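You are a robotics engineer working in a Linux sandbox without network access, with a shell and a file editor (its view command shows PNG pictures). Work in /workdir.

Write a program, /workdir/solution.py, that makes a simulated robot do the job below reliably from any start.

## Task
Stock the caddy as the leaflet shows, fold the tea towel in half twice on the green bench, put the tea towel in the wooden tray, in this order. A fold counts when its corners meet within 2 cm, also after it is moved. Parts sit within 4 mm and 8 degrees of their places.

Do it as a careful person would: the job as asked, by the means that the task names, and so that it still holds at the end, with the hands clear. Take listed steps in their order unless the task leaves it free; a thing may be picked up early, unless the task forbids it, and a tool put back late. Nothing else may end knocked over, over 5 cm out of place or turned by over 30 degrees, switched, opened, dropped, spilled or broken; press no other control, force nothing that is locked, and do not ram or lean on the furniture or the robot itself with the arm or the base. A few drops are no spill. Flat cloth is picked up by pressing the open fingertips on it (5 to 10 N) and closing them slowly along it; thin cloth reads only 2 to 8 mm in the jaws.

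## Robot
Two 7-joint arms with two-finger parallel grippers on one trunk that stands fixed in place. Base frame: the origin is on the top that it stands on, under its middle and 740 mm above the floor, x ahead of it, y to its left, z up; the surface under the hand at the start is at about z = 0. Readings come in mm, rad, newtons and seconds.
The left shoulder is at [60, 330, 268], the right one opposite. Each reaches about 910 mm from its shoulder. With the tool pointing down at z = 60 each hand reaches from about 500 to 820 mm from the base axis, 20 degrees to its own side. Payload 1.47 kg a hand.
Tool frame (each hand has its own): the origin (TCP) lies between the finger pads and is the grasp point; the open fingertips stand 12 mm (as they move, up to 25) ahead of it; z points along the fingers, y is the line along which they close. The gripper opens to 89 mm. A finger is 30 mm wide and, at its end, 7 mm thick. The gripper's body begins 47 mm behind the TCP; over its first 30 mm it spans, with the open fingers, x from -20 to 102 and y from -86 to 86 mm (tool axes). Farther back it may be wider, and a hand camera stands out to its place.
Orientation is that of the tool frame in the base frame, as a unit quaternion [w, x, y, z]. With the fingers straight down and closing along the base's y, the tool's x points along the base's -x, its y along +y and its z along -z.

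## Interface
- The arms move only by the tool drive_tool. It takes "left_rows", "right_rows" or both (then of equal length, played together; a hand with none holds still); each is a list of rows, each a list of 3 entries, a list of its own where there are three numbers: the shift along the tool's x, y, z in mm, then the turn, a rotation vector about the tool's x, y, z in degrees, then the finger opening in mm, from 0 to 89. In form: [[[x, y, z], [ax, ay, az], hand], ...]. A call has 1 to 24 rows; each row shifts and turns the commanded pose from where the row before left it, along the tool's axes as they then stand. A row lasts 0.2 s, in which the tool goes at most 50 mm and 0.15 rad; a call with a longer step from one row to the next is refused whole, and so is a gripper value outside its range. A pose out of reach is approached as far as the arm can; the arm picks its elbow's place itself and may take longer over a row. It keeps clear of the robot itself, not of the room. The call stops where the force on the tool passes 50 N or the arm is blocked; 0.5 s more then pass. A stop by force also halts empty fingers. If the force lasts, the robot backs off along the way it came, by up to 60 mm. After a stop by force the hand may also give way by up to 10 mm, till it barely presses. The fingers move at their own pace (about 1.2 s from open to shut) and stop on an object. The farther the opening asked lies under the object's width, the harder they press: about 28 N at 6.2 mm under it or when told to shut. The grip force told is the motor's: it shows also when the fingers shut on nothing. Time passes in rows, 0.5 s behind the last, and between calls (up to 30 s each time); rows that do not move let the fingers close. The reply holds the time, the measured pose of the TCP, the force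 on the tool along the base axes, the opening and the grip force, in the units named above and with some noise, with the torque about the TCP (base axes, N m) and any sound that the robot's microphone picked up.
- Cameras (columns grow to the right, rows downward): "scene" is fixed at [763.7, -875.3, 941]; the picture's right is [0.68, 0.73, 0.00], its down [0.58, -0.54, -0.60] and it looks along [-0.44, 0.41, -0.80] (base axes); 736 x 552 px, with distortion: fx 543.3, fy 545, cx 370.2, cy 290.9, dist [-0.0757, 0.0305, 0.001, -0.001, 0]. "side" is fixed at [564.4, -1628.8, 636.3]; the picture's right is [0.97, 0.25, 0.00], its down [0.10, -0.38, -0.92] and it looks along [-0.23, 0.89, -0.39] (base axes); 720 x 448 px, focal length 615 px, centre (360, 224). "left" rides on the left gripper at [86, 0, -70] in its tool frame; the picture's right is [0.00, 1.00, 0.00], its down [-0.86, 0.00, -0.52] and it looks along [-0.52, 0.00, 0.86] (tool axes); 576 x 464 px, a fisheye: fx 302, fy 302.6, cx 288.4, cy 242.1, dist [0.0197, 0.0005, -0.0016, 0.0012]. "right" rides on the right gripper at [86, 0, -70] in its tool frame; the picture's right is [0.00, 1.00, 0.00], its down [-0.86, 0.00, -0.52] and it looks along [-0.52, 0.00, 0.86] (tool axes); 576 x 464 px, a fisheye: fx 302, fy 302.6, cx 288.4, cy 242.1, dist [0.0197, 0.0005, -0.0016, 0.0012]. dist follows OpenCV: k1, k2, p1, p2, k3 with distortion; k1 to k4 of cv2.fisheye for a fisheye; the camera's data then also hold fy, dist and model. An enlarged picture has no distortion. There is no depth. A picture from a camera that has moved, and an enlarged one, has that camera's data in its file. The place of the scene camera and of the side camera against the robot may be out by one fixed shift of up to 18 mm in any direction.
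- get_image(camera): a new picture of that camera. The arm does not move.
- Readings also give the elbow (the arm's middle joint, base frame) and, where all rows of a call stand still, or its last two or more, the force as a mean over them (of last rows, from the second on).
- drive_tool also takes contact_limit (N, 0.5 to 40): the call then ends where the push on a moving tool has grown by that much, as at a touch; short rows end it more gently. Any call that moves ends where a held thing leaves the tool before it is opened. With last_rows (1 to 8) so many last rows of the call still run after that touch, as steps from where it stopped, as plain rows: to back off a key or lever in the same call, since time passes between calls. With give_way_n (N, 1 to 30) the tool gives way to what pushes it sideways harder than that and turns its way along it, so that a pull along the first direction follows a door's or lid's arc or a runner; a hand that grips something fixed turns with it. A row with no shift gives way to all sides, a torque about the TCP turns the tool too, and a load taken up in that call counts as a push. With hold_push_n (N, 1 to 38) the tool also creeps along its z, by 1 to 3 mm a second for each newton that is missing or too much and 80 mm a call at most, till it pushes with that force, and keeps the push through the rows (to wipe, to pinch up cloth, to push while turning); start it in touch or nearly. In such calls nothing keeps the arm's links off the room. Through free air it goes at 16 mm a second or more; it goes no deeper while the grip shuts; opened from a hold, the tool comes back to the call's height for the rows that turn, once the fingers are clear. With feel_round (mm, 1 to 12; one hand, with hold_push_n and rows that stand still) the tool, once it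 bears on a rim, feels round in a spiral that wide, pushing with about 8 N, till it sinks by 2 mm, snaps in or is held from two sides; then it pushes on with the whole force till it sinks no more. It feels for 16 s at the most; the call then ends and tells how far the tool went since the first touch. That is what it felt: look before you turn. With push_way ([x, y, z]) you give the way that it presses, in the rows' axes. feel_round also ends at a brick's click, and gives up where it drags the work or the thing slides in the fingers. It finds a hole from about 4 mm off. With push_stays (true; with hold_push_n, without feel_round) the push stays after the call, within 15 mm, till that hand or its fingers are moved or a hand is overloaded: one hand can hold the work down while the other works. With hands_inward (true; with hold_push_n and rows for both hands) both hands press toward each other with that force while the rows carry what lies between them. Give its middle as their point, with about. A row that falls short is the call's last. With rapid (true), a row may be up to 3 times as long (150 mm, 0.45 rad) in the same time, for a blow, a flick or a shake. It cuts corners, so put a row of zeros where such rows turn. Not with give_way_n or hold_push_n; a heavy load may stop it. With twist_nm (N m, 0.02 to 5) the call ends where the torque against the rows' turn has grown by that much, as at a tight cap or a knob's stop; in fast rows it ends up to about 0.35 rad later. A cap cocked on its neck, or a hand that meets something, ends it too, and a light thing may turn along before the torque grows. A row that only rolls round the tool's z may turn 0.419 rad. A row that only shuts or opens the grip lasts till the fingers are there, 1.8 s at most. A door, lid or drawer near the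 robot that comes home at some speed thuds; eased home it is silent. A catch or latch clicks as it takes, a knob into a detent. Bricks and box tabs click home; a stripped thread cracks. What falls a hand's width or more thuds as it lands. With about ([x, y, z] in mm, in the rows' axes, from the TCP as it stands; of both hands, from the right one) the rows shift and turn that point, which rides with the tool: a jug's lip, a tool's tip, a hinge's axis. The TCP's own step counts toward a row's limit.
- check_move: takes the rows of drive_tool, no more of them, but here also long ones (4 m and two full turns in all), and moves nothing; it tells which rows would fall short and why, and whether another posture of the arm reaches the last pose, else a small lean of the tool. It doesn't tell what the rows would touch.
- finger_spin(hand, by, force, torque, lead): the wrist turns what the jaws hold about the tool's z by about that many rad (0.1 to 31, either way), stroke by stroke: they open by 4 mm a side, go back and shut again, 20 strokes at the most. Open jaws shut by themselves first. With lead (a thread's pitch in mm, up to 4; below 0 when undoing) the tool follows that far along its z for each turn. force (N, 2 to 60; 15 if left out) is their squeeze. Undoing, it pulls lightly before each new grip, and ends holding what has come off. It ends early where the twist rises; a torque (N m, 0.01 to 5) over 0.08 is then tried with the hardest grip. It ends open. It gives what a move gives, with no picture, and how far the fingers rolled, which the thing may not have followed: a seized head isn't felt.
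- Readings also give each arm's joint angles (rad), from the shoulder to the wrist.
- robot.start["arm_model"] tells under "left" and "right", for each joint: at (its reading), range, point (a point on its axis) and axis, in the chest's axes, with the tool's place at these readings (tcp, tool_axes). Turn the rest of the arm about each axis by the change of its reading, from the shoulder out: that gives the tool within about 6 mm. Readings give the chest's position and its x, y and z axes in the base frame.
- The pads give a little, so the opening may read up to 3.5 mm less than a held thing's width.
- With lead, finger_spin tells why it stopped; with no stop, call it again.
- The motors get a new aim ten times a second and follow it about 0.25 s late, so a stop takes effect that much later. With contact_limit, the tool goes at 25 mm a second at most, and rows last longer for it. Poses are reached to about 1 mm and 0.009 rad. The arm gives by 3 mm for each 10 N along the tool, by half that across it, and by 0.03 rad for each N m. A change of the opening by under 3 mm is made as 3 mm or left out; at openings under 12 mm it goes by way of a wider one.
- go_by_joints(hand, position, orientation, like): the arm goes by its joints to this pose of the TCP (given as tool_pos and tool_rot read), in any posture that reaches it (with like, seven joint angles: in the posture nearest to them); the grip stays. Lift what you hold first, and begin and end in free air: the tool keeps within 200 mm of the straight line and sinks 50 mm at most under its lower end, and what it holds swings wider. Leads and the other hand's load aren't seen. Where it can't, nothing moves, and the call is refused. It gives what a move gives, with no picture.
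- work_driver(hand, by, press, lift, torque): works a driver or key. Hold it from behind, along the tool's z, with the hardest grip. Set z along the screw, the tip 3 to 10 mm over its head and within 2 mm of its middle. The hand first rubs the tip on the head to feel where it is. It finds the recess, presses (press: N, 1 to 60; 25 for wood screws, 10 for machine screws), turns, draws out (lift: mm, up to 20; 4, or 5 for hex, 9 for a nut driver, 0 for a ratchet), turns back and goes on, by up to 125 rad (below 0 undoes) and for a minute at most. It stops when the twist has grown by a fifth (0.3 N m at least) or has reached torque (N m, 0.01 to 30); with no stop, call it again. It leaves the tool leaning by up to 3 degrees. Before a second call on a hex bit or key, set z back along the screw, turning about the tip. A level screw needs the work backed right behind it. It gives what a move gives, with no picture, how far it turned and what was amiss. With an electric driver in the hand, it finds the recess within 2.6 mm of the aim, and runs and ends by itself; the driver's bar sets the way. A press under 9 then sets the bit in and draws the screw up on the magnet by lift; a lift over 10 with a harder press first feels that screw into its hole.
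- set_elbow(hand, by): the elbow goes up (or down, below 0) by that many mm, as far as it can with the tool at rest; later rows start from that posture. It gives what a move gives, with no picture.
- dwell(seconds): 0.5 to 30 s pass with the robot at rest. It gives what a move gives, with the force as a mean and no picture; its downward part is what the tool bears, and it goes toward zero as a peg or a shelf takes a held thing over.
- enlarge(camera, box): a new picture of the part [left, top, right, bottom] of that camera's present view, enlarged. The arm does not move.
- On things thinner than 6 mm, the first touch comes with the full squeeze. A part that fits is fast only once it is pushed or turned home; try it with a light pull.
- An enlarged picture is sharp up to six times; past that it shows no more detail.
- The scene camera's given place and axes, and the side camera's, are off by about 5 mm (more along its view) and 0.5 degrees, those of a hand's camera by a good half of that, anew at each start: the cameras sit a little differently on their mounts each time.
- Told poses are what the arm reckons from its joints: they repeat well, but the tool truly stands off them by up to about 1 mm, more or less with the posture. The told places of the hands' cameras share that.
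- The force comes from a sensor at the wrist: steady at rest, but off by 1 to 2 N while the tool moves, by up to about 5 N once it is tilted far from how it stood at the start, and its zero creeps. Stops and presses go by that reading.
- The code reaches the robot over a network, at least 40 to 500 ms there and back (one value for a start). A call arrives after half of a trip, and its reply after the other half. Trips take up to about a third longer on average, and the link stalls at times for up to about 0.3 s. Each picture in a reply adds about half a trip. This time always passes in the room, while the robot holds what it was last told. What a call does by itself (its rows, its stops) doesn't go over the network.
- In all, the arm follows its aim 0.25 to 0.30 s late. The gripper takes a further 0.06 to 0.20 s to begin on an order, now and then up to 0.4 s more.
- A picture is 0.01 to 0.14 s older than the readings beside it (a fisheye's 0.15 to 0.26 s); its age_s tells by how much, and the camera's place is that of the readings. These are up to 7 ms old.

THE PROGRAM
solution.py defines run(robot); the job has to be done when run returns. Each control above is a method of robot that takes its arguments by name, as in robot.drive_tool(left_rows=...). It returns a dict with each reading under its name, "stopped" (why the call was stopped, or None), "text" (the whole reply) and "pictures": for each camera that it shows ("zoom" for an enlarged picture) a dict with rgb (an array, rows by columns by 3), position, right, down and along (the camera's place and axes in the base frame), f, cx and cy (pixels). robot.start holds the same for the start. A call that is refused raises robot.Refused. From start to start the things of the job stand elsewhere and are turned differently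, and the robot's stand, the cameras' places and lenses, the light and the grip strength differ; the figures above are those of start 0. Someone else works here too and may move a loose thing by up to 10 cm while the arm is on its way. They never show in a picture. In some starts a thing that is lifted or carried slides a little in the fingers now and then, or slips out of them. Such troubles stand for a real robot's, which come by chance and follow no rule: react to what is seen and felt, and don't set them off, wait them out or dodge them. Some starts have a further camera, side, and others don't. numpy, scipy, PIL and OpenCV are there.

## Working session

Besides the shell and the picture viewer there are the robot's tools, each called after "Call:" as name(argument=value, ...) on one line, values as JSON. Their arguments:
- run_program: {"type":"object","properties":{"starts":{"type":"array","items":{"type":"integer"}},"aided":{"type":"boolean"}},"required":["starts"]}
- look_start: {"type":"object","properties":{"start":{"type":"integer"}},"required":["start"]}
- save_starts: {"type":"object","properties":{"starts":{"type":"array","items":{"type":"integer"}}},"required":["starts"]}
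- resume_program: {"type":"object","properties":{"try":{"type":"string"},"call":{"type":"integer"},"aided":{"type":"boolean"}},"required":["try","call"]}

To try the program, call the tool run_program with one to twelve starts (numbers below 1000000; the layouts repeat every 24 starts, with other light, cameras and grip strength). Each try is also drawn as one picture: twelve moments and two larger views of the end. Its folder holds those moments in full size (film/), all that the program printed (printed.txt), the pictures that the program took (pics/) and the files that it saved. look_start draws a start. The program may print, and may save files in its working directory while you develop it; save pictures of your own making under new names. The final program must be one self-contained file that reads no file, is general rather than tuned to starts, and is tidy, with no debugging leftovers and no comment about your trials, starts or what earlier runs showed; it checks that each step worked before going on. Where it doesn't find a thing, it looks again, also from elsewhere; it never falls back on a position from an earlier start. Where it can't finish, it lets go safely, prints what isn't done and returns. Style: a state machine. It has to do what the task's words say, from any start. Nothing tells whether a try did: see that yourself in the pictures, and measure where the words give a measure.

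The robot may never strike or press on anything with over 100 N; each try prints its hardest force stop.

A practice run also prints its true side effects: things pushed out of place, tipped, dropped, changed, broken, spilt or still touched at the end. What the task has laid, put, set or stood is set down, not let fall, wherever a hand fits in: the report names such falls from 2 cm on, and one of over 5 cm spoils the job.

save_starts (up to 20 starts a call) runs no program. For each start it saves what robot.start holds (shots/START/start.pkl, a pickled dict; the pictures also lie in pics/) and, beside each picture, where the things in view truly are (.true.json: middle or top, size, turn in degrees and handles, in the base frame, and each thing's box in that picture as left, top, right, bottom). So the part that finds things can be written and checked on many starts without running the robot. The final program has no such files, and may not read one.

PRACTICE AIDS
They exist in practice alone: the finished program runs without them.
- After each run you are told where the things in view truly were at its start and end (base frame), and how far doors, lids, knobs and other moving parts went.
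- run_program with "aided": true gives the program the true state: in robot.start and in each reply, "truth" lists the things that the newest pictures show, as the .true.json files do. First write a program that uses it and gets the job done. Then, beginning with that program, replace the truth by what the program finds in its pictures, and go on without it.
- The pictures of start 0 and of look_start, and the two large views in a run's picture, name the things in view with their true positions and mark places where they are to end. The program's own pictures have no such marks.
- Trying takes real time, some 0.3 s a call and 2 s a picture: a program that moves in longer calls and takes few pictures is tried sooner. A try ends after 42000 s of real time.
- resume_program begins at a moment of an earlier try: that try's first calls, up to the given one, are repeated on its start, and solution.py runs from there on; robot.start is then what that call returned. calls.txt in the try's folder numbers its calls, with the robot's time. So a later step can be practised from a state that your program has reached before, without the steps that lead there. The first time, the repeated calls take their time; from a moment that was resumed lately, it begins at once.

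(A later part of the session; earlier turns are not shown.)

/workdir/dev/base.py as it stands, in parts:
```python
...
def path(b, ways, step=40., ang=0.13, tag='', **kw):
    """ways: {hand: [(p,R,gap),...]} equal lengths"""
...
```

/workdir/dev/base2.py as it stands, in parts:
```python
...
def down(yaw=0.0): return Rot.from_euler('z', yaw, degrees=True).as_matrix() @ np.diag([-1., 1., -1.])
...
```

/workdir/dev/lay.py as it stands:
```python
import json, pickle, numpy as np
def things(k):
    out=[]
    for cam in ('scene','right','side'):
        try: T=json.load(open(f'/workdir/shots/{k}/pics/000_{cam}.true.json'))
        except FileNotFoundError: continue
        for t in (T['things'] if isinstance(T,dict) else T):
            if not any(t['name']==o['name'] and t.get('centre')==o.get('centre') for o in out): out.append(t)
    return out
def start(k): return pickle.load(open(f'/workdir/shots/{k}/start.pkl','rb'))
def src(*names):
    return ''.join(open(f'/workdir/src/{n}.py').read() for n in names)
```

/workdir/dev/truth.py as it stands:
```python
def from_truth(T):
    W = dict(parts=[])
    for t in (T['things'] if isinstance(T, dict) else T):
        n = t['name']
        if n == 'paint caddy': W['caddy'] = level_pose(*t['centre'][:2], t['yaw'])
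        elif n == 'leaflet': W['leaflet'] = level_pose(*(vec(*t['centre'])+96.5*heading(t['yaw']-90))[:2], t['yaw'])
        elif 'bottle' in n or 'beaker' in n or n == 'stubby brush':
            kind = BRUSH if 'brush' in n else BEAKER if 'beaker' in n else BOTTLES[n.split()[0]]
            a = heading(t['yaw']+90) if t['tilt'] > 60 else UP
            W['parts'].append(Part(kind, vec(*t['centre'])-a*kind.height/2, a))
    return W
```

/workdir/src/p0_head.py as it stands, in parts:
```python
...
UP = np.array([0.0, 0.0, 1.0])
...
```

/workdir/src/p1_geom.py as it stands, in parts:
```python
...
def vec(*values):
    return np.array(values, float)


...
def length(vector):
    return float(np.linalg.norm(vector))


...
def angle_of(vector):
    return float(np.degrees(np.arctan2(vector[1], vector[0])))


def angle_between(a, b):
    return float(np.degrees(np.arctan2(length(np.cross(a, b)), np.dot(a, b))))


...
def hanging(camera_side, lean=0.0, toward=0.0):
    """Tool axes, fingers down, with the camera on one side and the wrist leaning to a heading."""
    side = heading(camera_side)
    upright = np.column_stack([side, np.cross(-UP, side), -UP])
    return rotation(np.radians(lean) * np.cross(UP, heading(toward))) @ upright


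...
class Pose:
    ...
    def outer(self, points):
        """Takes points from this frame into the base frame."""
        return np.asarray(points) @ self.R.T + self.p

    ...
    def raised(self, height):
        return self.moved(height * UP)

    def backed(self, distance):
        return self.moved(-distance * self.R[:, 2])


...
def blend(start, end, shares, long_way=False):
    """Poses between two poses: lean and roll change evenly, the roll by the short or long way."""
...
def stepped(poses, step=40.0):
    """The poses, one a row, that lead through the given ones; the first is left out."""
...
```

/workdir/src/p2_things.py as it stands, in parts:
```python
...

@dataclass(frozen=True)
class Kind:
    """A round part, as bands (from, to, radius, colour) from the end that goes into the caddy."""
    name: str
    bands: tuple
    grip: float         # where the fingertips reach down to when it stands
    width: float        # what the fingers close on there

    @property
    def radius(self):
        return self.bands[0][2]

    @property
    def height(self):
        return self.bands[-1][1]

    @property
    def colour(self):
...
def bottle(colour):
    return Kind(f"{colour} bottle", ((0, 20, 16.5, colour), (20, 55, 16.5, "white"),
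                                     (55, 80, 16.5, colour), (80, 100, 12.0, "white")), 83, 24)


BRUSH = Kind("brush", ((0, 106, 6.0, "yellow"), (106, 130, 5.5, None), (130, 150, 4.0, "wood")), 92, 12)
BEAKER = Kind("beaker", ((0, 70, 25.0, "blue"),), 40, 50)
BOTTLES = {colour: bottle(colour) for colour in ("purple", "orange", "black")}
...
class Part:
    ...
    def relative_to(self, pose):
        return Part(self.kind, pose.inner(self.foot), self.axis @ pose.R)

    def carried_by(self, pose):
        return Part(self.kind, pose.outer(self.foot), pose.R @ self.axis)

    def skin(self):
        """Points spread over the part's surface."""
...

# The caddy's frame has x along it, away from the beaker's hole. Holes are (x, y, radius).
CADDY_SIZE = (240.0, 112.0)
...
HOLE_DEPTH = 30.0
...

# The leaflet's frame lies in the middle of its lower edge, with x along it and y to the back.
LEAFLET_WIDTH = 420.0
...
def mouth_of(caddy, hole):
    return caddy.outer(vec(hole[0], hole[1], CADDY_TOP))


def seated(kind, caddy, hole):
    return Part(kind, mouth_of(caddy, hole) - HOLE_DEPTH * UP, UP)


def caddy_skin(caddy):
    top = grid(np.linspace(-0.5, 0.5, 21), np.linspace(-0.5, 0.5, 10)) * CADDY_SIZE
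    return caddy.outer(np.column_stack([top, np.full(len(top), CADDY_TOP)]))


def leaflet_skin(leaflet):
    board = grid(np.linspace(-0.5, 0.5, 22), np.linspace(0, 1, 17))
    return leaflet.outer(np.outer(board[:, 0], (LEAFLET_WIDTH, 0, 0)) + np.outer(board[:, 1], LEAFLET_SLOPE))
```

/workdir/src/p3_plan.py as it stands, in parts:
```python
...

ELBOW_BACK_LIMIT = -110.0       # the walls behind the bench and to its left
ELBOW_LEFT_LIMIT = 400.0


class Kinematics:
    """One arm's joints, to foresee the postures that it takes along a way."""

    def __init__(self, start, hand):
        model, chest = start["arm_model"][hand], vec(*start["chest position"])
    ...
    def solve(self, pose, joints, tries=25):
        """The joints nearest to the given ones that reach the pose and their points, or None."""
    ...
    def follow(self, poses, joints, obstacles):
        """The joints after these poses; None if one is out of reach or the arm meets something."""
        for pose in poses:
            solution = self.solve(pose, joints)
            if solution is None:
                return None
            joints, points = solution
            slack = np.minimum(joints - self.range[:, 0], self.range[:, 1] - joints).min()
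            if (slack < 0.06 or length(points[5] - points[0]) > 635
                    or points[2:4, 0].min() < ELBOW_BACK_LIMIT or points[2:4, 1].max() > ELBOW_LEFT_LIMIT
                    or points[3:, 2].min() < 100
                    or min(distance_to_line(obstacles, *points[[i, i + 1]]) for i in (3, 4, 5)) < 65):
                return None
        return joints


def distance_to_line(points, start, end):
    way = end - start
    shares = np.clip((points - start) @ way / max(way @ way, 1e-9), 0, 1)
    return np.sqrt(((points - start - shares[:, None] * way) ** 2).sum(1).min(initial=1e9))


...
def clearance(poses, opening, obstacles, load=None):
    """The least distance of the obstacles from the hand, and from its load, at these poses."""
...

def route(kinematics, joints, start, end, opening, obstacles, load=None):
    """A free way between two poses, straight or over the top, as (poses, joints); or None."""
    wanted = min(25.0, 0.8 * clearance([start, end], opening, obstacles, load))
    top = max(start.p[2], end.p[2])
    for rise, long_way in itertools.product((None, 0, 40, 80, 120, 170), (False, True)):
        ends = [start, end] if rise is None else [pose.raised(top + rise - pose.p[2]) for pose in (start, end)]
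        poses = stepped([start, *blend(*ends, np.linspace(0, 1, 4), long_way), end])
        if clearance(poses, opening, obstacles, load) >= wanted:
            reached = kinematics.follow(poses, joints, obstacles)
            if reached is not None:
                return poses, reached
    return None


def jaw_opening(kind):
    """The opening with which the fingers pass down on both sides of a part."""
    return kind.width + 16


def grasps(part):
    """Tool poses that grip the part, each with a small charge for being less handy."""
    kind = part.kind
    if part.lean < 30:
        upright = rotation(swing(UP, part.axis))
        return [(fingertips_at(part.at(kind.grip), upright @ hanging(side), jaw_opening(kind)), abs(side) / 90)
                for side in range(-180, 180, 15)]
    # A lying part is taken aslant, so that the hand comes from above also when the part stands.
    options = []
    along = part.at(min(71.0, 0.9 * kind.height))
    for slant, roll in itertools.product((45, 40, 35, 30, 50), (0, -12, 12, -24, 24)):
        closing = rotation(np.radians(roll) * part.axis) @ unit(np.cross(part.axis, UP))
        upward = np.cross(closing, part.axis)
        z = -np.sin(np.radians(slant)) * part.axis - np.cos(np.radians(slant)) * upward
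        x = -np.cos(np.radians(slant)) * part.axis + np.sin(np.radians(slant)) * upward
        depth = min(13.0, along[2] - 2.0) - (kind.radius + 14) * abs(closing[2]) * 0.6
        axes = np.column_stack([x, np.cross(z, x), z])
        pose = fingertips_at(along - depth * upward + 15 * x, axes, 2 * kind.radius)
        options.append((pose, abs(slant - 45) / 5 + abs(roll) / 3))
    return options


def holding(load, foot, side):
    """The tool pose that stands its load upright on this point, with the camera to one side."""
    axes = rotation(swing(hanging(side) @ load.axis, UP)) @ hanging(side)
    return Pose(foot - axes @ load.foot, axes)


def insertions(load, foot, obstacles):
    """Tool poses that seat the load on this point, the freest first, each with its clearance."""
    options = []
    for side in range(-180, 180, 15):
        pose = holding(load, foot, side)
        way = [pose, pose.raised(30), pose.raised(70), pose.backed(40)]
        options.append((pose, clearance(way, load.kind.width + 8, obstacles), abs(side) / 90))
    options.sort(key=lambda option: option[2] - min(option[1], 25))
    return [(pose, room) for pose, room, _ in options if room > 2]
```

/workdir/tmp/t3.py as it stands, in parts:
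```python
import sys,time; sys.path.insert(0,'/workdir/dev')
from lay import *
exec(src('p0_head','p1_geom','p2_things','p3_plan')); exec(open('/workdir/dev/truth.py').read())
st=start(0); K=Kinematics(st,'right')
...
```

```bash
cd /workdir
python3 - <<'E'
import re
p='/workdir/src/p2_things.py'; s=open(p).read()
a=s.index("# The caddy's frame has x"); b=s.index("# The leaflet's frame")
s=s[:a]+'''@dataclass(frozen=True)
class Hole:
    """A hole in the caddy's frame, whose x runs along the caddy, away from the beaker's hole."""
    x: float
    y: float
    radius: float
    floor: float


CADDY_SIZE = (240.0, 112.0)
CADDY_TOP = 45.0
BEAKER_HOLE = Hole(-85, -18, 25.5, 20)
BOTTLE_HOLES = tuple(Hole(x, -18, 17.1, 20) for x in (-20, 36, 92))
BRUSH_HOLES = tuple(Hole(x, 34, 6.5, 8) for x in (-20, 36, 92))
HOLES = (BEAKER_HOLE,) + BOTTLE_HOLES + BRUSH_HOLES

'''+s[b:]
s=s.replace("return caddy.outer(vec(hole[0], hole[1], CADDY_TOP))","return caddy.outer(vec(hole.x, hole.y, CADDY_TOP))")
s=s.replace("Part(kind, mouth_of(caddy, hole) - HOLE_DEPTH * UP, UP)","Part(kind, caddy.outer(vec(hole.x, hole.y, hole.floor)), UP)")
s=s.replace('(80, 100, 12.0, "white")), 83, 24)','(80, 100, 12.5, "white")), 83, 25)')
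open(p,'w').write(s)

p='/workdir/src/p3_plan.py'; s=open(p).read()
s=s.replace('''            joints, points = solution
            slack = np.minimum(joints - self.range[:, 0], self.range[:, 1] - joints).min()
            if (slack < 0.06 or length(points[5] - points[0]) > 635
''','''            jump = np.abs(solution[0] - joints).max()
            joints, points = solution
            slack = np.minimum(joints - self.range[:, 0], self.range[:, 1] - joints).min()
            if (slack < 0.06 or jump > 0.5 or joints[3] > 2.9 or joints[5] < 0.2
                    or length(points[5] - points[0]) > 635
''')
s=s.replace("ELBOW_BACK_LIMIT = -110.0 ","ELBOW_BACK_LIMIT = -90.0  ")
s=s.replace("return kind.width + 16","return kind.width + 14")
s=s.replace("itertools.product((45, 40, 35, 30, 50), (0, -12, 12, -24, 24))","itertools.product((45, 38, 31, 52), (0, -12, 12, -24, 24))")
a=s.index("def insertions(")
s=s[:a]+'''def landings(load, foot, obstacles):
    """Tool poses that stand the load on this point, the best first, each with its merit."""
    options = []
    for side in range(-180, 180, 15):
        pose = holding(load, foot, side)
        room = clearance([pose, pose.raised(30), pose.raised(70), pose.backed(40)], load.kind.width + 8, obstacles)
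        if room > LEAST_ROOM:
            options.append((pose, min(room, AMPLE_ROOM) - abs(side) / 90))
    return sorted(options, key=lambda option: -option[1])


def above(landing, load):
    """The pose over a landing from which the load's foot goes down onto it."""
    return landing.raised(CADDY_TOP + HOVER - load.carried_by(landing).foot[2])


def way_to_land(kinematics, joints, start, load, options, obstacles):
    """The first of these landings that the arm can do, with the way to the pose above it."""
    for landing, _ in options:
        hover = above(landing, load)
        found = route(kinematics, joints, start, hover.raised(20), load.kind.width, obstacles, load)
        if found:
            poses = stepped([hover.raised(20), landing, landing.backed(40), landing.backed(40).raised(100)])
            if kinematics.follow(poses, found[1], obstacles) is not None:
                return landing, found[0]
    return None


def lifted(grasp, load):
    """The pose over a grasp in which the load hangs clear of what stands on the bench."""
    return grasp.raised(max(30.0, CARRY_HEIGHT - load.carried_by(grasp).skin()[:, 2].min()))


def choose_grasp(kinematics, joints, start, choices):
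    """The best grasp that the arm can carry through, among choices of (part, foot, obstacles).

    Gives the choice, the grasp and the way to the pose above it, or None.
    """
    options = []
    for choice in choices:
        part, foot, obstacles = choice
        known = {}
        for grasp, charge in grasps(part):
            room = clearance([grasp, grasp.raised(30), grasp.raised(70)], jaw_opening(part.kind), obstacles)
            if room > LEAST_ROOM:
                load = part.relative_to(grasp)
                slant = round(load.axis[2], 2)
                if slant not in known:
                    known[slant] = landings(load, foot, obstacles)
                if known[slant]:
                    options.append((min(room, AMPLE_ROOM) - charge + known[slant][0][1], choice, grasp, known[slant]))
    for _, choice, grasp, ends in sorted(options, key=lambda option: -option[0])[:24]:
        part, _, obstacles = choice
        load, approach = part.relative_to(grasp), grasp.raised(APPROACH)
        found = route(kinematics, joints, start, approach, jaw_opening(part.kind), obstacles)
        reached = kinematics.follow(stepped([approach, grasp, lifted(grasp, load)]), found[1], obstacles) if found else None
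        if reached is not None and way_to_land(kinematics, reached, lifted(grasp, load), load, ends[:6], obstacles):
            return choice, grasp, found[0]
    return None
'''
s=s.replace("ELBOW_LEFT_LIMIT = 400.0\n","""ELBOW_LEFT_LIMIT = 400.0
LEAST_ROOM = 4.0                # between the hand and other things
AMPLE_ROOM = 18.0
APPROACH = 70.0                 # how far above a grasp the hand stops to look
CARRY_HEIGHT = 75.0
HOVER = 12.0                    # how far above the caddy's top a part stops to be lined up
""")
open(p,'w').write(s)
E
cat > tmp/t.py <<'E'
import sys,time; sys.path.insert(0,'/workdir/dev')
from lay import *
exec(src('p0_head','p1_geom','p2_things','p3_plan')); exec(open('/workdir/dev/truth.py').read())
for k in range(int(sys.argv[1]),24,2):
    W=from_truth(things(k)); st=start(k); K=Kinematics(st,'right'); caddy=W['caddy']; parts=W['parts']
    fixed=[caddy_skin(caddy),leaflet_skin(W['leaflet'])]
    home=Pose(vec(340,-680,260),hanging(0)); qh=K.solve(home,vec(0.67,0.61,-1.84,2.01,0.6,1.36,-1.38),100)[0]
    out=[]; t0=time.time(); free=list(BRUSH_HOLES); placed=[]
    for kind in [BRUSH]*3+[BEAKER]+list(BOTTLES.values()):
        hole=free[0] if kind is BRUSH else BEAKER_HOLE if kind is BEAKER else BOTTLE_HOLES[list(BOTTLES.values()).index(kind)]
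        ch=[(part,seated(kind,caddy,hole).foot,np.vstack(fixed+[p.skin() for p in parts+placed if p is not part])) for part in parts if part.kind is kind]
        r=choose_grasp(K,qh,home,ch)
        if r is None: out.append('FAIL'); part=ch[0][0]
        else:
            (part,foot,obs),g,way=r; load=part.relative_to(g); q=K.follow(way+stepped([way[-1],g,lifted(g,load)]),qh,obs)
            put,w2=way_to_land(K,q,lifted(g,load),load,landings(load,foot,obs),obs)
            c=clearance([g,g.raised(30),g.raised(70)],jaw_opening(kind),obs); room=clearance([put,put.raised(30),put.raised(70),put.backed(40)],kind.width+8,obs)
            out.append('%2d/%2d r%3d a%2d s%4d'%(c,room,round(np.degrees(np.arcsin(g.R[2,1]))),90.5-angle_between(load.axis,vec(0,0,-1)),angle_of(put.R@vec(1,0,-1))) if kind is BRUSH else '%2d/%2d s%4d'%(min(c,99),room,angle_of(put.R@vec(1,0,-1))))
        parts=[p for p in parts if p is not part]; placed.append(seated(kind,caddy,hole))
        if kind is BRUSH: free.remove(hole)
    print('%2d'%k,'|'.join(out),'%.0fs'%(time.time()-t0),flush=True)
E
export OMP_NUM_THREADS=1 OPENBLAS_NUM_THREADS=1; python3 tmp/t.py 0 > tmp/o0 & python3 tmp/t.py 1 > tmp/o1; wait; sort -n tmp/o0 tmp/o1
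```

```text
 0  4/16 r  0 a52 s  14|24/15 r  0 a52 s  29|FAIL|25/13 s   0|31/18 s   0|31/13 s  14|92/13 s  14 5s
 1  8/13 r  0 a45 s   0| 7/13 r  0 a45 s   0|24/15 r 12 a52 s   0|22/13 s   0|72/20 s   0|99/12 s   0|47/12 s   0 4s
 2  8/13 r  0 a45 s  29| 8/13 r  0 a45 s   0|34/13 r  0 a45 s   0|31/13 s   0|64/20 s   0|99/13 s   0|46/13 s  45 2s
 3  6/11 r  0 a38 s -29|FAIL|15/ 8 r  0 a31 s  14|27/13 s   0|99/20 s   0|29/12 s   0|97/12 s   0 10s
 4  7/13 r  0 a45 s  14|23/15 r  0 a52 s   0|25/ 9 r  0 a31 s  14|25/13 s   0|78/18 s   0|49/13 s -14|96/13 s -14 2s
 5  7/13 r  0 a45 s   0| 7/13 r  0 a45 s   0|16/12 r 24 a45 s   0|63/13 s   0|50/20 s   0|26/12 s   0|99/13 s-135 2s
 6  8/13 r  0 a45 s   0| 8/13 r  0 a45 s   0|30/15 r  0 a52 s   0|28/13 s   0|99/20 s   0|38/12 s   0|99/12 s   0 2s
 7  8/13 r  0 a45 s   0| 8/13 r  0 a45 s   0|30/15 r  0 a52 s  14|18/13 s   0|48/20 s   0|38/12 s   0|69/12 s   0 2s
 8  7/13 r  0 a45 s   0| 7/13 r  0 a45 s   0|28/13 r-12 a45 s   0|17/13 s   0|94/20 s   0|99/12 s   0|72/13 s  45 2s
 9  8/13 r  0 a45 s   0|27/12 r  0 a45 s  30|22/ 8 r 12 a31 s  29|27/13 s   0|80/20 s   0|99/12 s -14|47/12 s -14 4s
10  7/13 r  0 a45 s   0|23/15 r  0 a52 s  14|24/15 r 12 a52 s  14|27/13 s   0|24/20 s   0|52/12 s   0|99/12 s   0 5s
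11  8/13 r  0 a45 s  14| 8/ 9 r  0 a31 s -14|18/ 9 r 12 a31 s  29|23/13 s   0|34/20 s   0|99/12 s   0|57/12 s   0 2s
12  7/13 r  0 a45 s  14| 8/10 r  0 a38 s   0|16/10 r  0 a38 s   0|27/13 s   0|99/20 s   0|99/12 s   0|41/12 s   0 2s
13  8/13 r  0 a45 s  29|28/12 r 12 a45 s  14|17/11 r 24 a38 s   0| 8/13 s   0|73/20 s   0|23/12 s   0|50/12 s   0 2s
14  8/13 r  0 a45 s  14| 8/13 r  0 a45 s -14|30/16 r  0 a52 s -14|27/13 s -14|34/20 s -14|99/13 s -14|86/13 s -14 2s
15  7/12 r  0 a45 s -14| 7/13 r  0 a45 s  14|FAIL|36/13 s   0|75/19 s   0|40/13 s  14|84/13 s  14 4s
16  8/13 r  0 a45 s  29| 7/13 r  0 a45 s   0|17/11 r 24 a38 s   0|27/13 s   0|42/20 s   0|86/12 s   0|53/12 s   0 2s
17  8/13 r  0 a45 s   0| 8/13 r  0 a45 s   0|31/13 r  0 a45 s   0|27/13 s   0|55/20 s   0|99/12 s  14|44/12 s   0 2s
18  7/13 r  0 a45 s   0|14/16 r 24 a52 s  14|17/11 r 24 a38 s   0|31/13 s   0|26/20 s   0|99/12 s   0|52/12 s   0 2s
19  8/13 r  0 a45 s   0| 7/13 r  0 a45 s   0|18/13 r 12 a45 s   0|28/13 s -14|36/20 s   0|99/12 s   0|21/12 s   0 5s
20  7/13 r  0 a45 s -29|15/12 r 24 a45 s  14| 8/12 r 24 a45 s  14|27/13 s   0|98/18 s   0|59/13 s  14|59/13 s  14 4s
21  7/12 r  0 a45 s -14|27/13 r  0 a45 s  14|18/ 8 r 24 a31 s   0|21/13 s   0|41/20 s   0|37/13 s  14|79/13 s  14 4s
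22  8/13 r  0 a45 s   0| 8/13 r  0 a45 s   0|28/10 r  0 a38 s   0|31/13 s   0|38/20 s   0|18/12 s   0|99/12 s   0 2s
23  8/13 r  0 a45 s  14|24/15 r  0 a52 s  14|27/13 r 12 a45 s  14|20/13 s   0|70/20 s   0|29/13 s  14|99/13 s  14 7s
```

```bash
cd /workdir; cat > tmp/t2.py <<'E'
import sys,time; sys.path.insert(0,'/workdir/dev')
from lay import *
exec(src('p0_head','p1_geom','p2_things','p3_plan')); exec(open('/workdir/dev/truth.py').read())
for k,n in ((3,1),(0,2),(15,2)):
    W=from_truth(things(k)); st=start(k); K=Kinematics(st,'right'); caddy=W['caddy']; parts=W['parts']
    fixed=[caddy_skin(caddy),leaflet_skin(W['leaflet'])]
    home=Pose(vec(340,-680,260),hanging(0)); qh=K.solve(home,vec(0.67,0.61,-1.84,2.01,0.6,1.36,-1.38),100)[0]
    B=sorted([p for p in parts if p.kind is BRUSH],key=lambda p:-p.foot[1]); part=B[n]
    obs=np.vstack(fixed+[p.skin() for p in parts if p.kind is not BRUSH]+[p.skin() for p in B[n+1:]]+[seated(BRUSH,caddy,h).skin() for h in BRUSH_HOLES[:n]])
    foot=seated(BRUSH,caddy,BRUSH_HOLES[n]).foot
    print(k,' '.join('%d/%d:%d'%(np.degrees(np.arcsin(-g.R[:,2]@part.axis))+.5,round(np.degrees(np.arcsin(g.R[2,1]))),clearance([g,g.raised(30),g.raised(70)],26,obs)) for g,_ in grasps(part)))
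    for g,_ in grasps(part)[::5]:
        load=part.relative_to(g); L=landings(load,foot,obs)
        print('   ',[(round(angle_of(p.R@vec(1,0,-1))),round(m),way_to_land(K,qh,home,load,[(p,m)],obs) is not None) for p,m in L])
E
python3 tmp/t2.py
```

```text
3 45/0:0 45/-12:0 45/12:0 45/-24:0 45/24:0 38/0:0 38/-12:0 38/12:0 38/-24:0 38/24:4 31/0:8 31/-12:8 31/12:9 31/-24:2 31/24:14 52/0:0 52/-12:0 52/12:0 52/-24:0 52/24:0
    [(30, 13, True), (45, 12, False), (60, 12, False), (90, 12, False), (75, 12, False), (105, 12, False), (120, 11, False), (135, 11, False), (15, 8, True), (-15, 7, True)]
    [(90, 10, False), (30, 10, True), (75, 10, False), (60, 10, False), (105, 9, False), (120, 9, False), (135, 9, False), (15, 8, True), (45, 6, True)]
    [(60, 8, False), (90, 8, False), (75, 7, False), (120, 7, False), (105, 7, False)]
    [(30, 15, True), (60, 15, False), (45, 15, False), (105, 15, False), (75, 15, False), (135, 15, False), (90, 15, False), (120, 14, False), (150, 10, False), (15, 8, True)]
0 45/0:0 45/-12:0 45/12:0 45/-24:0 45/24:0 38/0:0 38/-12:0 38/12:0 38/-24:0 38/24:1 31/0:0 31/-12:0 31/12:0 31/-24:0 31/24:5 52/0:0 52/-12:0 52/12:0 52/-24:0 52/24:0
    [(15, 14, True), (30, 13, False), (60, 12, False), (45, 12, False), (105, 12, False), (75, 12, False), (90, 12, False), (120, 12, False), (135, 6, False), (0, 5, True)]
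    [(45, 11, False), (15, 11, True), (30, 10, True), (75, 10, False), (60, 10, False), (90, 10, False), (0, 9, True), (105, 9, False), (120, 9, False), (135, 4, False)]
    [(0, 9, True), (45, 8, False), (30, 8, True), (15, 8, True), (60, 8, False), (75, 8, False), (90, 7, False), (120, 7, False), (105, 7, False)]
    [(30, 15, False), (105, 15, False), (60, 15, False), (45, 15, False), (75, 15, False), (90, 15, False), (120, 14, False), (135, 14, False), (15, 14, True)]
15 45/0:0 45/-12:0 45/12:0 45/-24:0 45/24:1 38/0:0 38/-12:0 38/12:0 38/-24:0 38/24:12 31/0:0 31/-12:0 31/12:8 31/-24:0 31/24:21 52/0:0 52/-12:0 52/12:0 52/-24:0 52/24:0
    [(15, 13, True), (60, 12, False), (30, 12, True), (45, 12, False), (105, 12, False), (75, 12, False), (90, 12, False), (0, 8, True), (120, 6, False)]
    [(0, 11, True), (15, 10, True), (45, 10, False), (75, 10, False), (30, 10, True), (60, 10, False), (90, 10, False), (105, 9, False)]
    [(0, 9, True), (30, 8, True), (45, 8, False), (15, 8, True), (60, 8, False), (75, 8, False), (90, 7, False), (105, 7, False)]
    [(15, 16, True), (30, 15, False), (60, 15, False), (105, 15, False), (45, 15, False), (90, 15, False), (75, 15, False), (120, 14, False)]
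```

```bash
cd /workdir; sed -i 's/free=list(BRUSH_HOLES)/free=list(BRUSH_HOLES)[::-1]/' tmp/t.py; cat >> tmp/t2.py <<'E'
    for g,_ in grasps(part):
        if clearance([g,g.raised(30),g.raised(70)],26,obs)>4:
            q=qh; ps=stepped([home,g.raised(70),g]); 
            for p in ps: q,P=K.solve(p,q)
            print(q.round(2), P[3:].round().tolist(), [round(distance_to_line(obs,*P[[i,i+1]])) for i in (3,4,5)], route(K,qh,home,g.raised(70),26,obs) is not None)
E
python3 tmp/t2.py | grep -v '^   '; export OMP_NUM_THREADS=1 OPENBLAS_NUM_THREADS=1; python3 tmp/t.py 0 > tmp/o0 & python3 tmp/t.py 1 > tmp/o1; wait; sort -n tmp/o0 tmp/o1 | cut -c1-68
```

```text
3 45/0:0 45/-12:0 45/12:0 45/-24:0 45/24:0 38/0:0 38/-12:0 38/12:0 38/-24:0 38/24:4 31/0:8 31/-12:8 31/12:9 31/-24:2 31/24:14 52/0:0 52/-12:0 52/12:0 52/-24:0 52/24:0
[ 0.65  0.44 -1.24  2.64  2.19  0.76 -2.98] [[202.0, -284.0, 526.0], [301.0, -486.0, 256.0], [301.0, -486.0, 256.0], [323.0, -542.0, 149.0]] [189, 189, 71] True
[ 0.36  0.42 -1.06  2.45  1.49  0.8  -2.25] [[210.0, -322.0, 525.0], [331.0, -536.0, 274.0], [331.0, -536.0, 274.0], [361.0, -588.0, 166.0]] [184, 184, 78] True
[ 0.23  0.53 -1.05  2.32  1.33  1.08 -2.07] [[238.0, -335.0, 507.0], [338.0, -582.0, 279.0], [338.0, -582.0, 279.0], [372.0, -617.0, 166.0]] [181, 181, 80] True
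[ 0.57  0.41 -1.16  2.54  1.79  0.65 -2.53] [[202.0, -296.0, 528.0], [329.0, -496.0, 269.0], [329.0, -496.0, 269.0], [349.0, -560.0, 165.0]] [195, 195, 81] True
[ 0.75  0.47 -1.24  2.6   2.18  0.6  -2.86] [[202.0, -265.0, 522.0], [326.0, -463.0, 260.0], [326.0, -463.0, 260.0], [338.0, -531.0, 158.0]] [206, 206, 88] True
0 45/0:0 45/-12:0 45/12:0 45/-24:0 45/24:0 38/0:0 38/-12:0 38/12:0 38/-24:0 38/24:1 31/0:0 31/-12:0 31/12:0 31/-24:0 31/24:5 52/0:0 52/-12:0 52/12:0 52/-24:0 52/24:0
[ 0.44  0.45 -1.12  2.53  2.19  0.54 -2.87] [[213.0, -310.0, 523.0], [312.0, -521.0, 261.0], [312.0, -521.0, 261.0], [310.0, -590.0, 159.0]] [224, 224, 127] True
15 45/0:0 45/-12:0 45/12:0 45/-24:0 45/24:1 38/0:0 38/-12:0 38/12:0 38/-24:0 38/24:12 31/0:0 31/-12:0 31/12:8 31/-24:0 31/24:21 52/0:0 52/-12:0 52/12:0 52/-24:0 52/24:0
[ 0.48  0.45 -1.2   2.61  2.27  0.7  -2.95] [[210.0, -306.0, 523.0], [285.0, -519.0, 255.0], [285.0, -519.0, 255.0], [293.0, -582.0, 148.0]] [219, 219, 104] True
[ 0.42  0.45 -1.15  2.51  1.85  0.63 -2.46] [[214.0, -313.0, 522.0], [308.0, -536.0, 267.0], [308.0, -536.0, 267.0], [315.0, -606.0, 166.0]] [214, 214, 91] True
[ 0.58  0.5  -1.2   2.57  2.24  0.55 -2.8 ] [[218.0, -285.0, 516.0], [314.0, -503.0, 258.0], [314.0, -503.0, 258.0], [312.0, -576.0, 158.0]] [229, 229, 111] True
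 0  4/16 r  0 a52 s  14|31/10 r  0 a38 s  14|FAIL|25/13 s   0|31/18 
 1  8/13 r  0 a45 s   0| 7/13 r  0 a45 s   0|24/15 r 12 a52 s   0|22
 2  8/13 r  0 a45 s   0| 8/13 r  0 a45 s   0|34/13 r  0 a45 s -45|31
 3  6/10 r  0 a38 s   0| 8/ 7 r  0 a31 s -29|13/ 8 r 12 a31 s-105|27
 4  7/13 r  0 a45 s -14|20/16 r  0 a52 s -14|21/10 r 12 a38 s -45|25
 5  7/13 r  0 a45 s   0| 7/13 r  0 a45 s   0|16/13 r 24 a45 s   0|63
 6  8/13 r  0 a45 s   0| 8/13 r  0 a45 s   0|30/15 r  0 a52 s -14|28
 7  8/13 r  0 a45 s   0| 8/13 r  0 a45 s   0|30/16 r  0 a52 s   0|18
 8  7/13 r  0 a45 s   0| 7/13 r  0 a45 s   0|28/13 r-12 a45 s   0|17
 9  8/12 r  0 a45 s -29|24/15 r  0 a52 s -14|22/ 9 r 12 a31 s -29|27
10  7/13 r  0 a45 s   0|23/15 r  0 a52 s   0|24/15 r 12 a52 s   0|27
11  8/13 r  0 a45 s   0| 5/15 r  0 a52 s   0|18/ 8 r 12 a31 s  14|23
12  7/13 r  0 a45 s   0| 8/10 r  0 a38 s   0|16/11 r  0 a38 s -59|27
13  8/13 r  0 a45 s   0|31/10 r  0 a38 s  14|17/11 r 24 a38 s -90| 8
14  8/13 r  0 a45 s -14| 8/13 r  0 a45 s -14|30/15 r  0 a52 s -29|27
15  7/13 r  0 a45 s  14| 7/13 r  0 a45 s  14|FAIL|36/13 s   0|75/19 
16  8/13 r  0 a45 s   0| 7/13 r  0 a45 s   0|17/11 r 24 a38 s -90|27
17  8/13 r  0 a45 s   0| 8/13 r  0 a45 s   0|31/13 r  0 a45 s   0|27
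18  7/13 r  0 a45 s   0|14/16 r 24 a52 s -29|17/10 r 24 a38 s   0|31
19  8/13 r  0 a45 s   0| 7/13 r  0 a45 s   0|18/13 r 12 a45 s   0|28
20  7/13 r  0 a45 s  14|15/12 r 24 a45 s  14| 8/12 r 24 a45 s -14|27
21  7/13 r  0 a45 s   0|27/13 r  0 a45 s   0|18/ 8 r 24 a31 s  29|21
22  8/13 r  0 a45 s   0| 8/13 r  0 a45 s   0|26/11 r  0 a38 s -29|31
23  8/13 r  0 a45 s   0|24/15 r  0 a52 s   0|26/16 r  0 a52 s -75|20
```

```bash
cd /workdir; cat > tmp/t2.py <<'E'
import sys,time; sys.path.insert(0,'/workdir/dev')
from lay import *
exec(src('p0_head','p1_geom','p2_things','p3_plan')); exec(open('/workdir/dev/truth.py').read())
for k,n in ((15,2),):
    W=from_truth(things(k)); st=start(k); K=Kinematics(st,'right'); caddy=W['caddy']; parts=W['parts']
    fixed=[caddy_skin(caddy),leaflet_skin(W['leaflet'])]
    home=Pose(vec(340,-680,260),hanging(0)); qh=K.solve(home,vec(0.67,0.61,-1.84,2.01,0.6,1.36,-1.38),100)[0]
    B=sorted([p for p in parts if p.kind is BRUSH],key=lambda p:-p.foot[1]); part=B[n]
    obs=np.vstack(fixed+[p.skin() for p in parts if p.kind is not BRUSH]+[p.skin() for p in B[n+1:]]+[seated(BRUSH,caddy,h).skin() for h in BRUSH_HOLES[::-1][:n]])
    foot=seated(BRUSH,caddy,BRUSH_HOLES[::-1][n]).foot
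    g=grasps(part)[14][0]; load=part.relative_to(g); q=qh
    for p in stepped([home,g.raised(70),g,lifted(g,load)]): q,P=K.solve(p,q)
    L=landings(load,foot,obs); print([(round(angle_of(p.R@vec(1,0,-1))),round(m)) for p,m in L])
    a=lifted(g,load); b=above(L[0][0],load).raised(20); top=max(a.p[2],b.p[2])+40
    for p in [a]+stepped([a,a.raised(top-a.p[2]),b.raised(top-b.p[2]),b,L[0][0]]):
        q0=q; q,P=K.solve(p,q); print(p.p.round(),q.round(2),'%.2f'%np.abs(q-q0).max(),round(clearance([p],12,obs,load)))
E
python3 tmp/t2.py
```

```text
[(-15, 8), (30, 8), (-75, 8), (-105, 8), (-60, 8), (-90, 8), (-120, 7)]
[ 395. -618.   99.] [ 0.9   0.14 -1.52  2.56  2.04  0.22 -2.78] 0.00 23
[ 395. -618.  129.] [ 0.68 -0.18 -1.25  2.49  2.09 -0.08 -2.99] 0.32 29
[ 395. -618.  158.] [ 0.67 -0.35 -1.19  2.45  2.07 -0.27 -3.02] 0.19 45
[ 395. -618.  188.] [ 0.7  -0.5  -1.16  2.4   2.06 -0.44 -3.05] 0.17 70
[ 379. -625.  188.] [ 0.9  -0.69 -1.27  2.32  2.   -0.73 -3.05] 0.28 74Traceback (most recent call last):
  File "/workdir/tmp/t2.py", line 16, in <module>
    q0=q; q,P=K.solve(p,q); print(p.p.round(),q.round(2),'%.2f'%np.abs(q-q0).max(),round(clearance([p],12,obs,load)))
          ^^^
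TypeError: cannot unpack non-iterable NoneType object
```

```bash
cd /workdir; python3 - <<'E'
p='/workdir/src/p3_plan.py'; s=open(p).read()
a=s.index("def route("); b=s.index("def jaw_opening")
s=s[:a]+'''def detours(start, end):
    """Ways between two poses, ever higher: arches, and ways straight up, across and down."""
    shares = np.linspace(0, 1, 6)
    for rise, long_way in itertools.product((0, 40, 80, 130, 180), (False, True)):
        inner = blend(start, end, shares, long_way)[1:-1]
        yield [start, *[pose.raised(rise) for pose in inner], end]
        top = max(start.p[2], end.p[2]) + rise
        yield [start, *blend(*[pose.raised(top - pose.p[2]) for pose in (start, end)], shares, long_way), end]


def route(kinematics, joints, start, end, opening, obstacles, load=None):
    """A free way between two poses, as (poses, joints at its end); or None."""
    wanted = min(25.0, 0.8 * clearance([start, end], opening, obstacles, load))
    for corners in detours(start, end):
        poses = stepped(corners)
        if clearance(poses, opening, obstacles, load) >= wanted:
            reached = kinematics.follow(poses, joints, obstacles)
            if reached is not None:
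                return poses, reached
    return None


'''+s[b:]
s=s.replace("return kind.width + 14","return kind.width + 12").replace("LEAST_ROOM = 4.0","LEAST_ROOM = 6.0").replace("CARRY_HEIGHT = 75.0","CARRY_HEIGHT = 60.0")
open(p,'w').write(s)
E
export OMP_NUM_THREADS=1 OPENBLAS_NUM_THREADS=1; python3 tmp/t.py 0 > tmp/o0 & python3 tmp/t.py 1 > tmp/o1; wait; sort -n tmp/o0 tmp/o1
```

```text
 0  8/13 r  0 a45 s  14| 8/13 r  0 a45 s  14|FAIL|26/14 s   0|31/19 s   0|31/13 s  14|92/13 s  14 2s
 1  7/13 r  0 a45 s   0| 7/13 r  0 a45 s   0|24/15 r 12 a52 s   0|22/14 s   0|73/20 s   0|99/12 s   0|46/12 s   0 6s
 2  7/13 r  0 a45 s   0| 8/13 r  0 a45 s   0|34/13 r  0 a45 s -45|31/14 s   0|65/20 s   0|99/13 s   0|46/13 s  45 2s
 3 10/ 8 r  0 a31 s  14| 9/ 7 r  0 a31 s -29|13/ 7 r 12 a31 s -75|27/14 s   0|99/20 s   0|29/12 s   0|97/12 s   0 3s
 4  7/13 r  0 a45 s -14|20/16 r  0 a52 s -14|21/10 r 12 a38 s -45|25/14 s   0|79/18 s   0|50/13 s -14|96/13 s -14 2s
 5  7/13 r  0 a45 s   0| 7/13 r  0 a45 s   0|17/13 r 24 a45 s   0|63/14 s   0|51/20 s   0|26/12 s   0|99/13 s-135 2s
 6  7/13 r  0 a45 s   0| 7/13 r  0 a45 s   0|30/15 r  0 a52 s -14|28/14 s   0|99/20 s   0|38/12 s   0|99/12 s   0 2s
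 7  8/13 r  0 a45 s   0| 8/13 r  0 a45 s   0|30/16 r  0 a52 s   0|19/14 s   0|49/20 s   0|39/12 s   0|69/12 s   0 2s
 8  7/13 r  0 a45 s   0|23/15 r  0 a52 s -14|34/13 r  0 a45 s   0|18/14 s   0|94/20 s   0|99/12 s   0|72/13 s  45 2s
 9  7/12 r  0 a45 s -29|24/15 r  0 a52 s -14|22/ 9 r 12 a31 s -29|28/14 s   0|81/20 s   0|99/12 s -14|48/12 s -14 5s
10  7/13 r  0 a45 s   0|24/15 r  0 a52 s   0|18/13 r  0 a45 s   0|28/14 s   0|24/20 s   0|52/12 s   0|99/12 s   0 7s
11  8/13 r  0 a45 s   0| 9/ 9 r  0 a31 s -14|18/ 9 r 12 a31 s-119|24/14 s   0|35/20 s   0|99/12 s   0|57/12 s   0 3s
12  7/13 r  0 a45 s   0| 9/10 r  0 a38 s   0|16/11 r  0 a38 s -59|28/14 s   0|99/20 s   0|99/12 s   0|41/12 s   0 3s
13 15/12 r 24 a45 s   0|15/12 r 24 a45 s  14|18/11 r 24 a38 s -90| 8/14 s   0|74/20 s   0|22/12 s   0|51/12 s   0 4s
14  7/13 r  0 a45 s -14| 7/13 r  0 a45 s -14|30/15 r  0 a52 s -29|28/14 s -14|35/20 s -14|99/13 s -14|86/13 s -14 2s
15  7/13 r  0 a45 s  14| 7/13 r  0 a45 s  14|22/ 8 r 24 a31 s-105|36/14 s   0|76/19 s   0|41/13 s  14|84/13 s  14 4s
16  8/13 r  0 a45 s   0| 7/13 r  0 a45 s   0|17/11 r 24 a38 s -90|28/14 s   0|43/20 s   0|86/12 s   0|53/12 s   0 2s
17  8/13 r  0 a45 s   0| 8/13 r  0 a45 s   0|31/13 r  0 a45 s   0|28/14 s   0|55/20 s   0|99/12 s  14|44/12 s   0 3s
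18  7/13 r  0 a45 s   0|14/16 r 24 a52 s -29|17/10 r 24 a38 s   0|32/14 s   0|27/20 s   0|99/12 s   0|52/12 s   0 4s
19  8/13 r  0 a45 s   0| 7/13 r  0 a45 s   0|29/10 r  0 a38 s   0|28/14 s -14|37/20 s   0|99/12 s   0|18/12 s   0 6s
20  7/13 r  0 a45 s  14|28/13 r  0 a45 s  14| 9/12 r 24 a45 s -14|17/14 s   0|98/19 s   0|59/13 s  14|59/13 s  14 5s
21  7/13 r  0 a45 s   0|28/13 r 12 a45 s   0|19/11 r 24 a38 s -75|21/14 s   0|42/20 s   0|36/13 s  14|79/13 s  14 2s
22  8/13 r  0 a45 s   0| 8/13 r  0 a45 s   0|26/11 r  0 a38 s -29|31/14 s   0|39/20 s   0|18/12 s   0|99/12 s   0 2s
23  8/13 r  0 a45 s   0|25/15 r  0 a52 s   0|30/15 r  0 a52 s   0|20/14 s   0|71/20 s   0|30/13 s  14|99/13 s  14 2s
```

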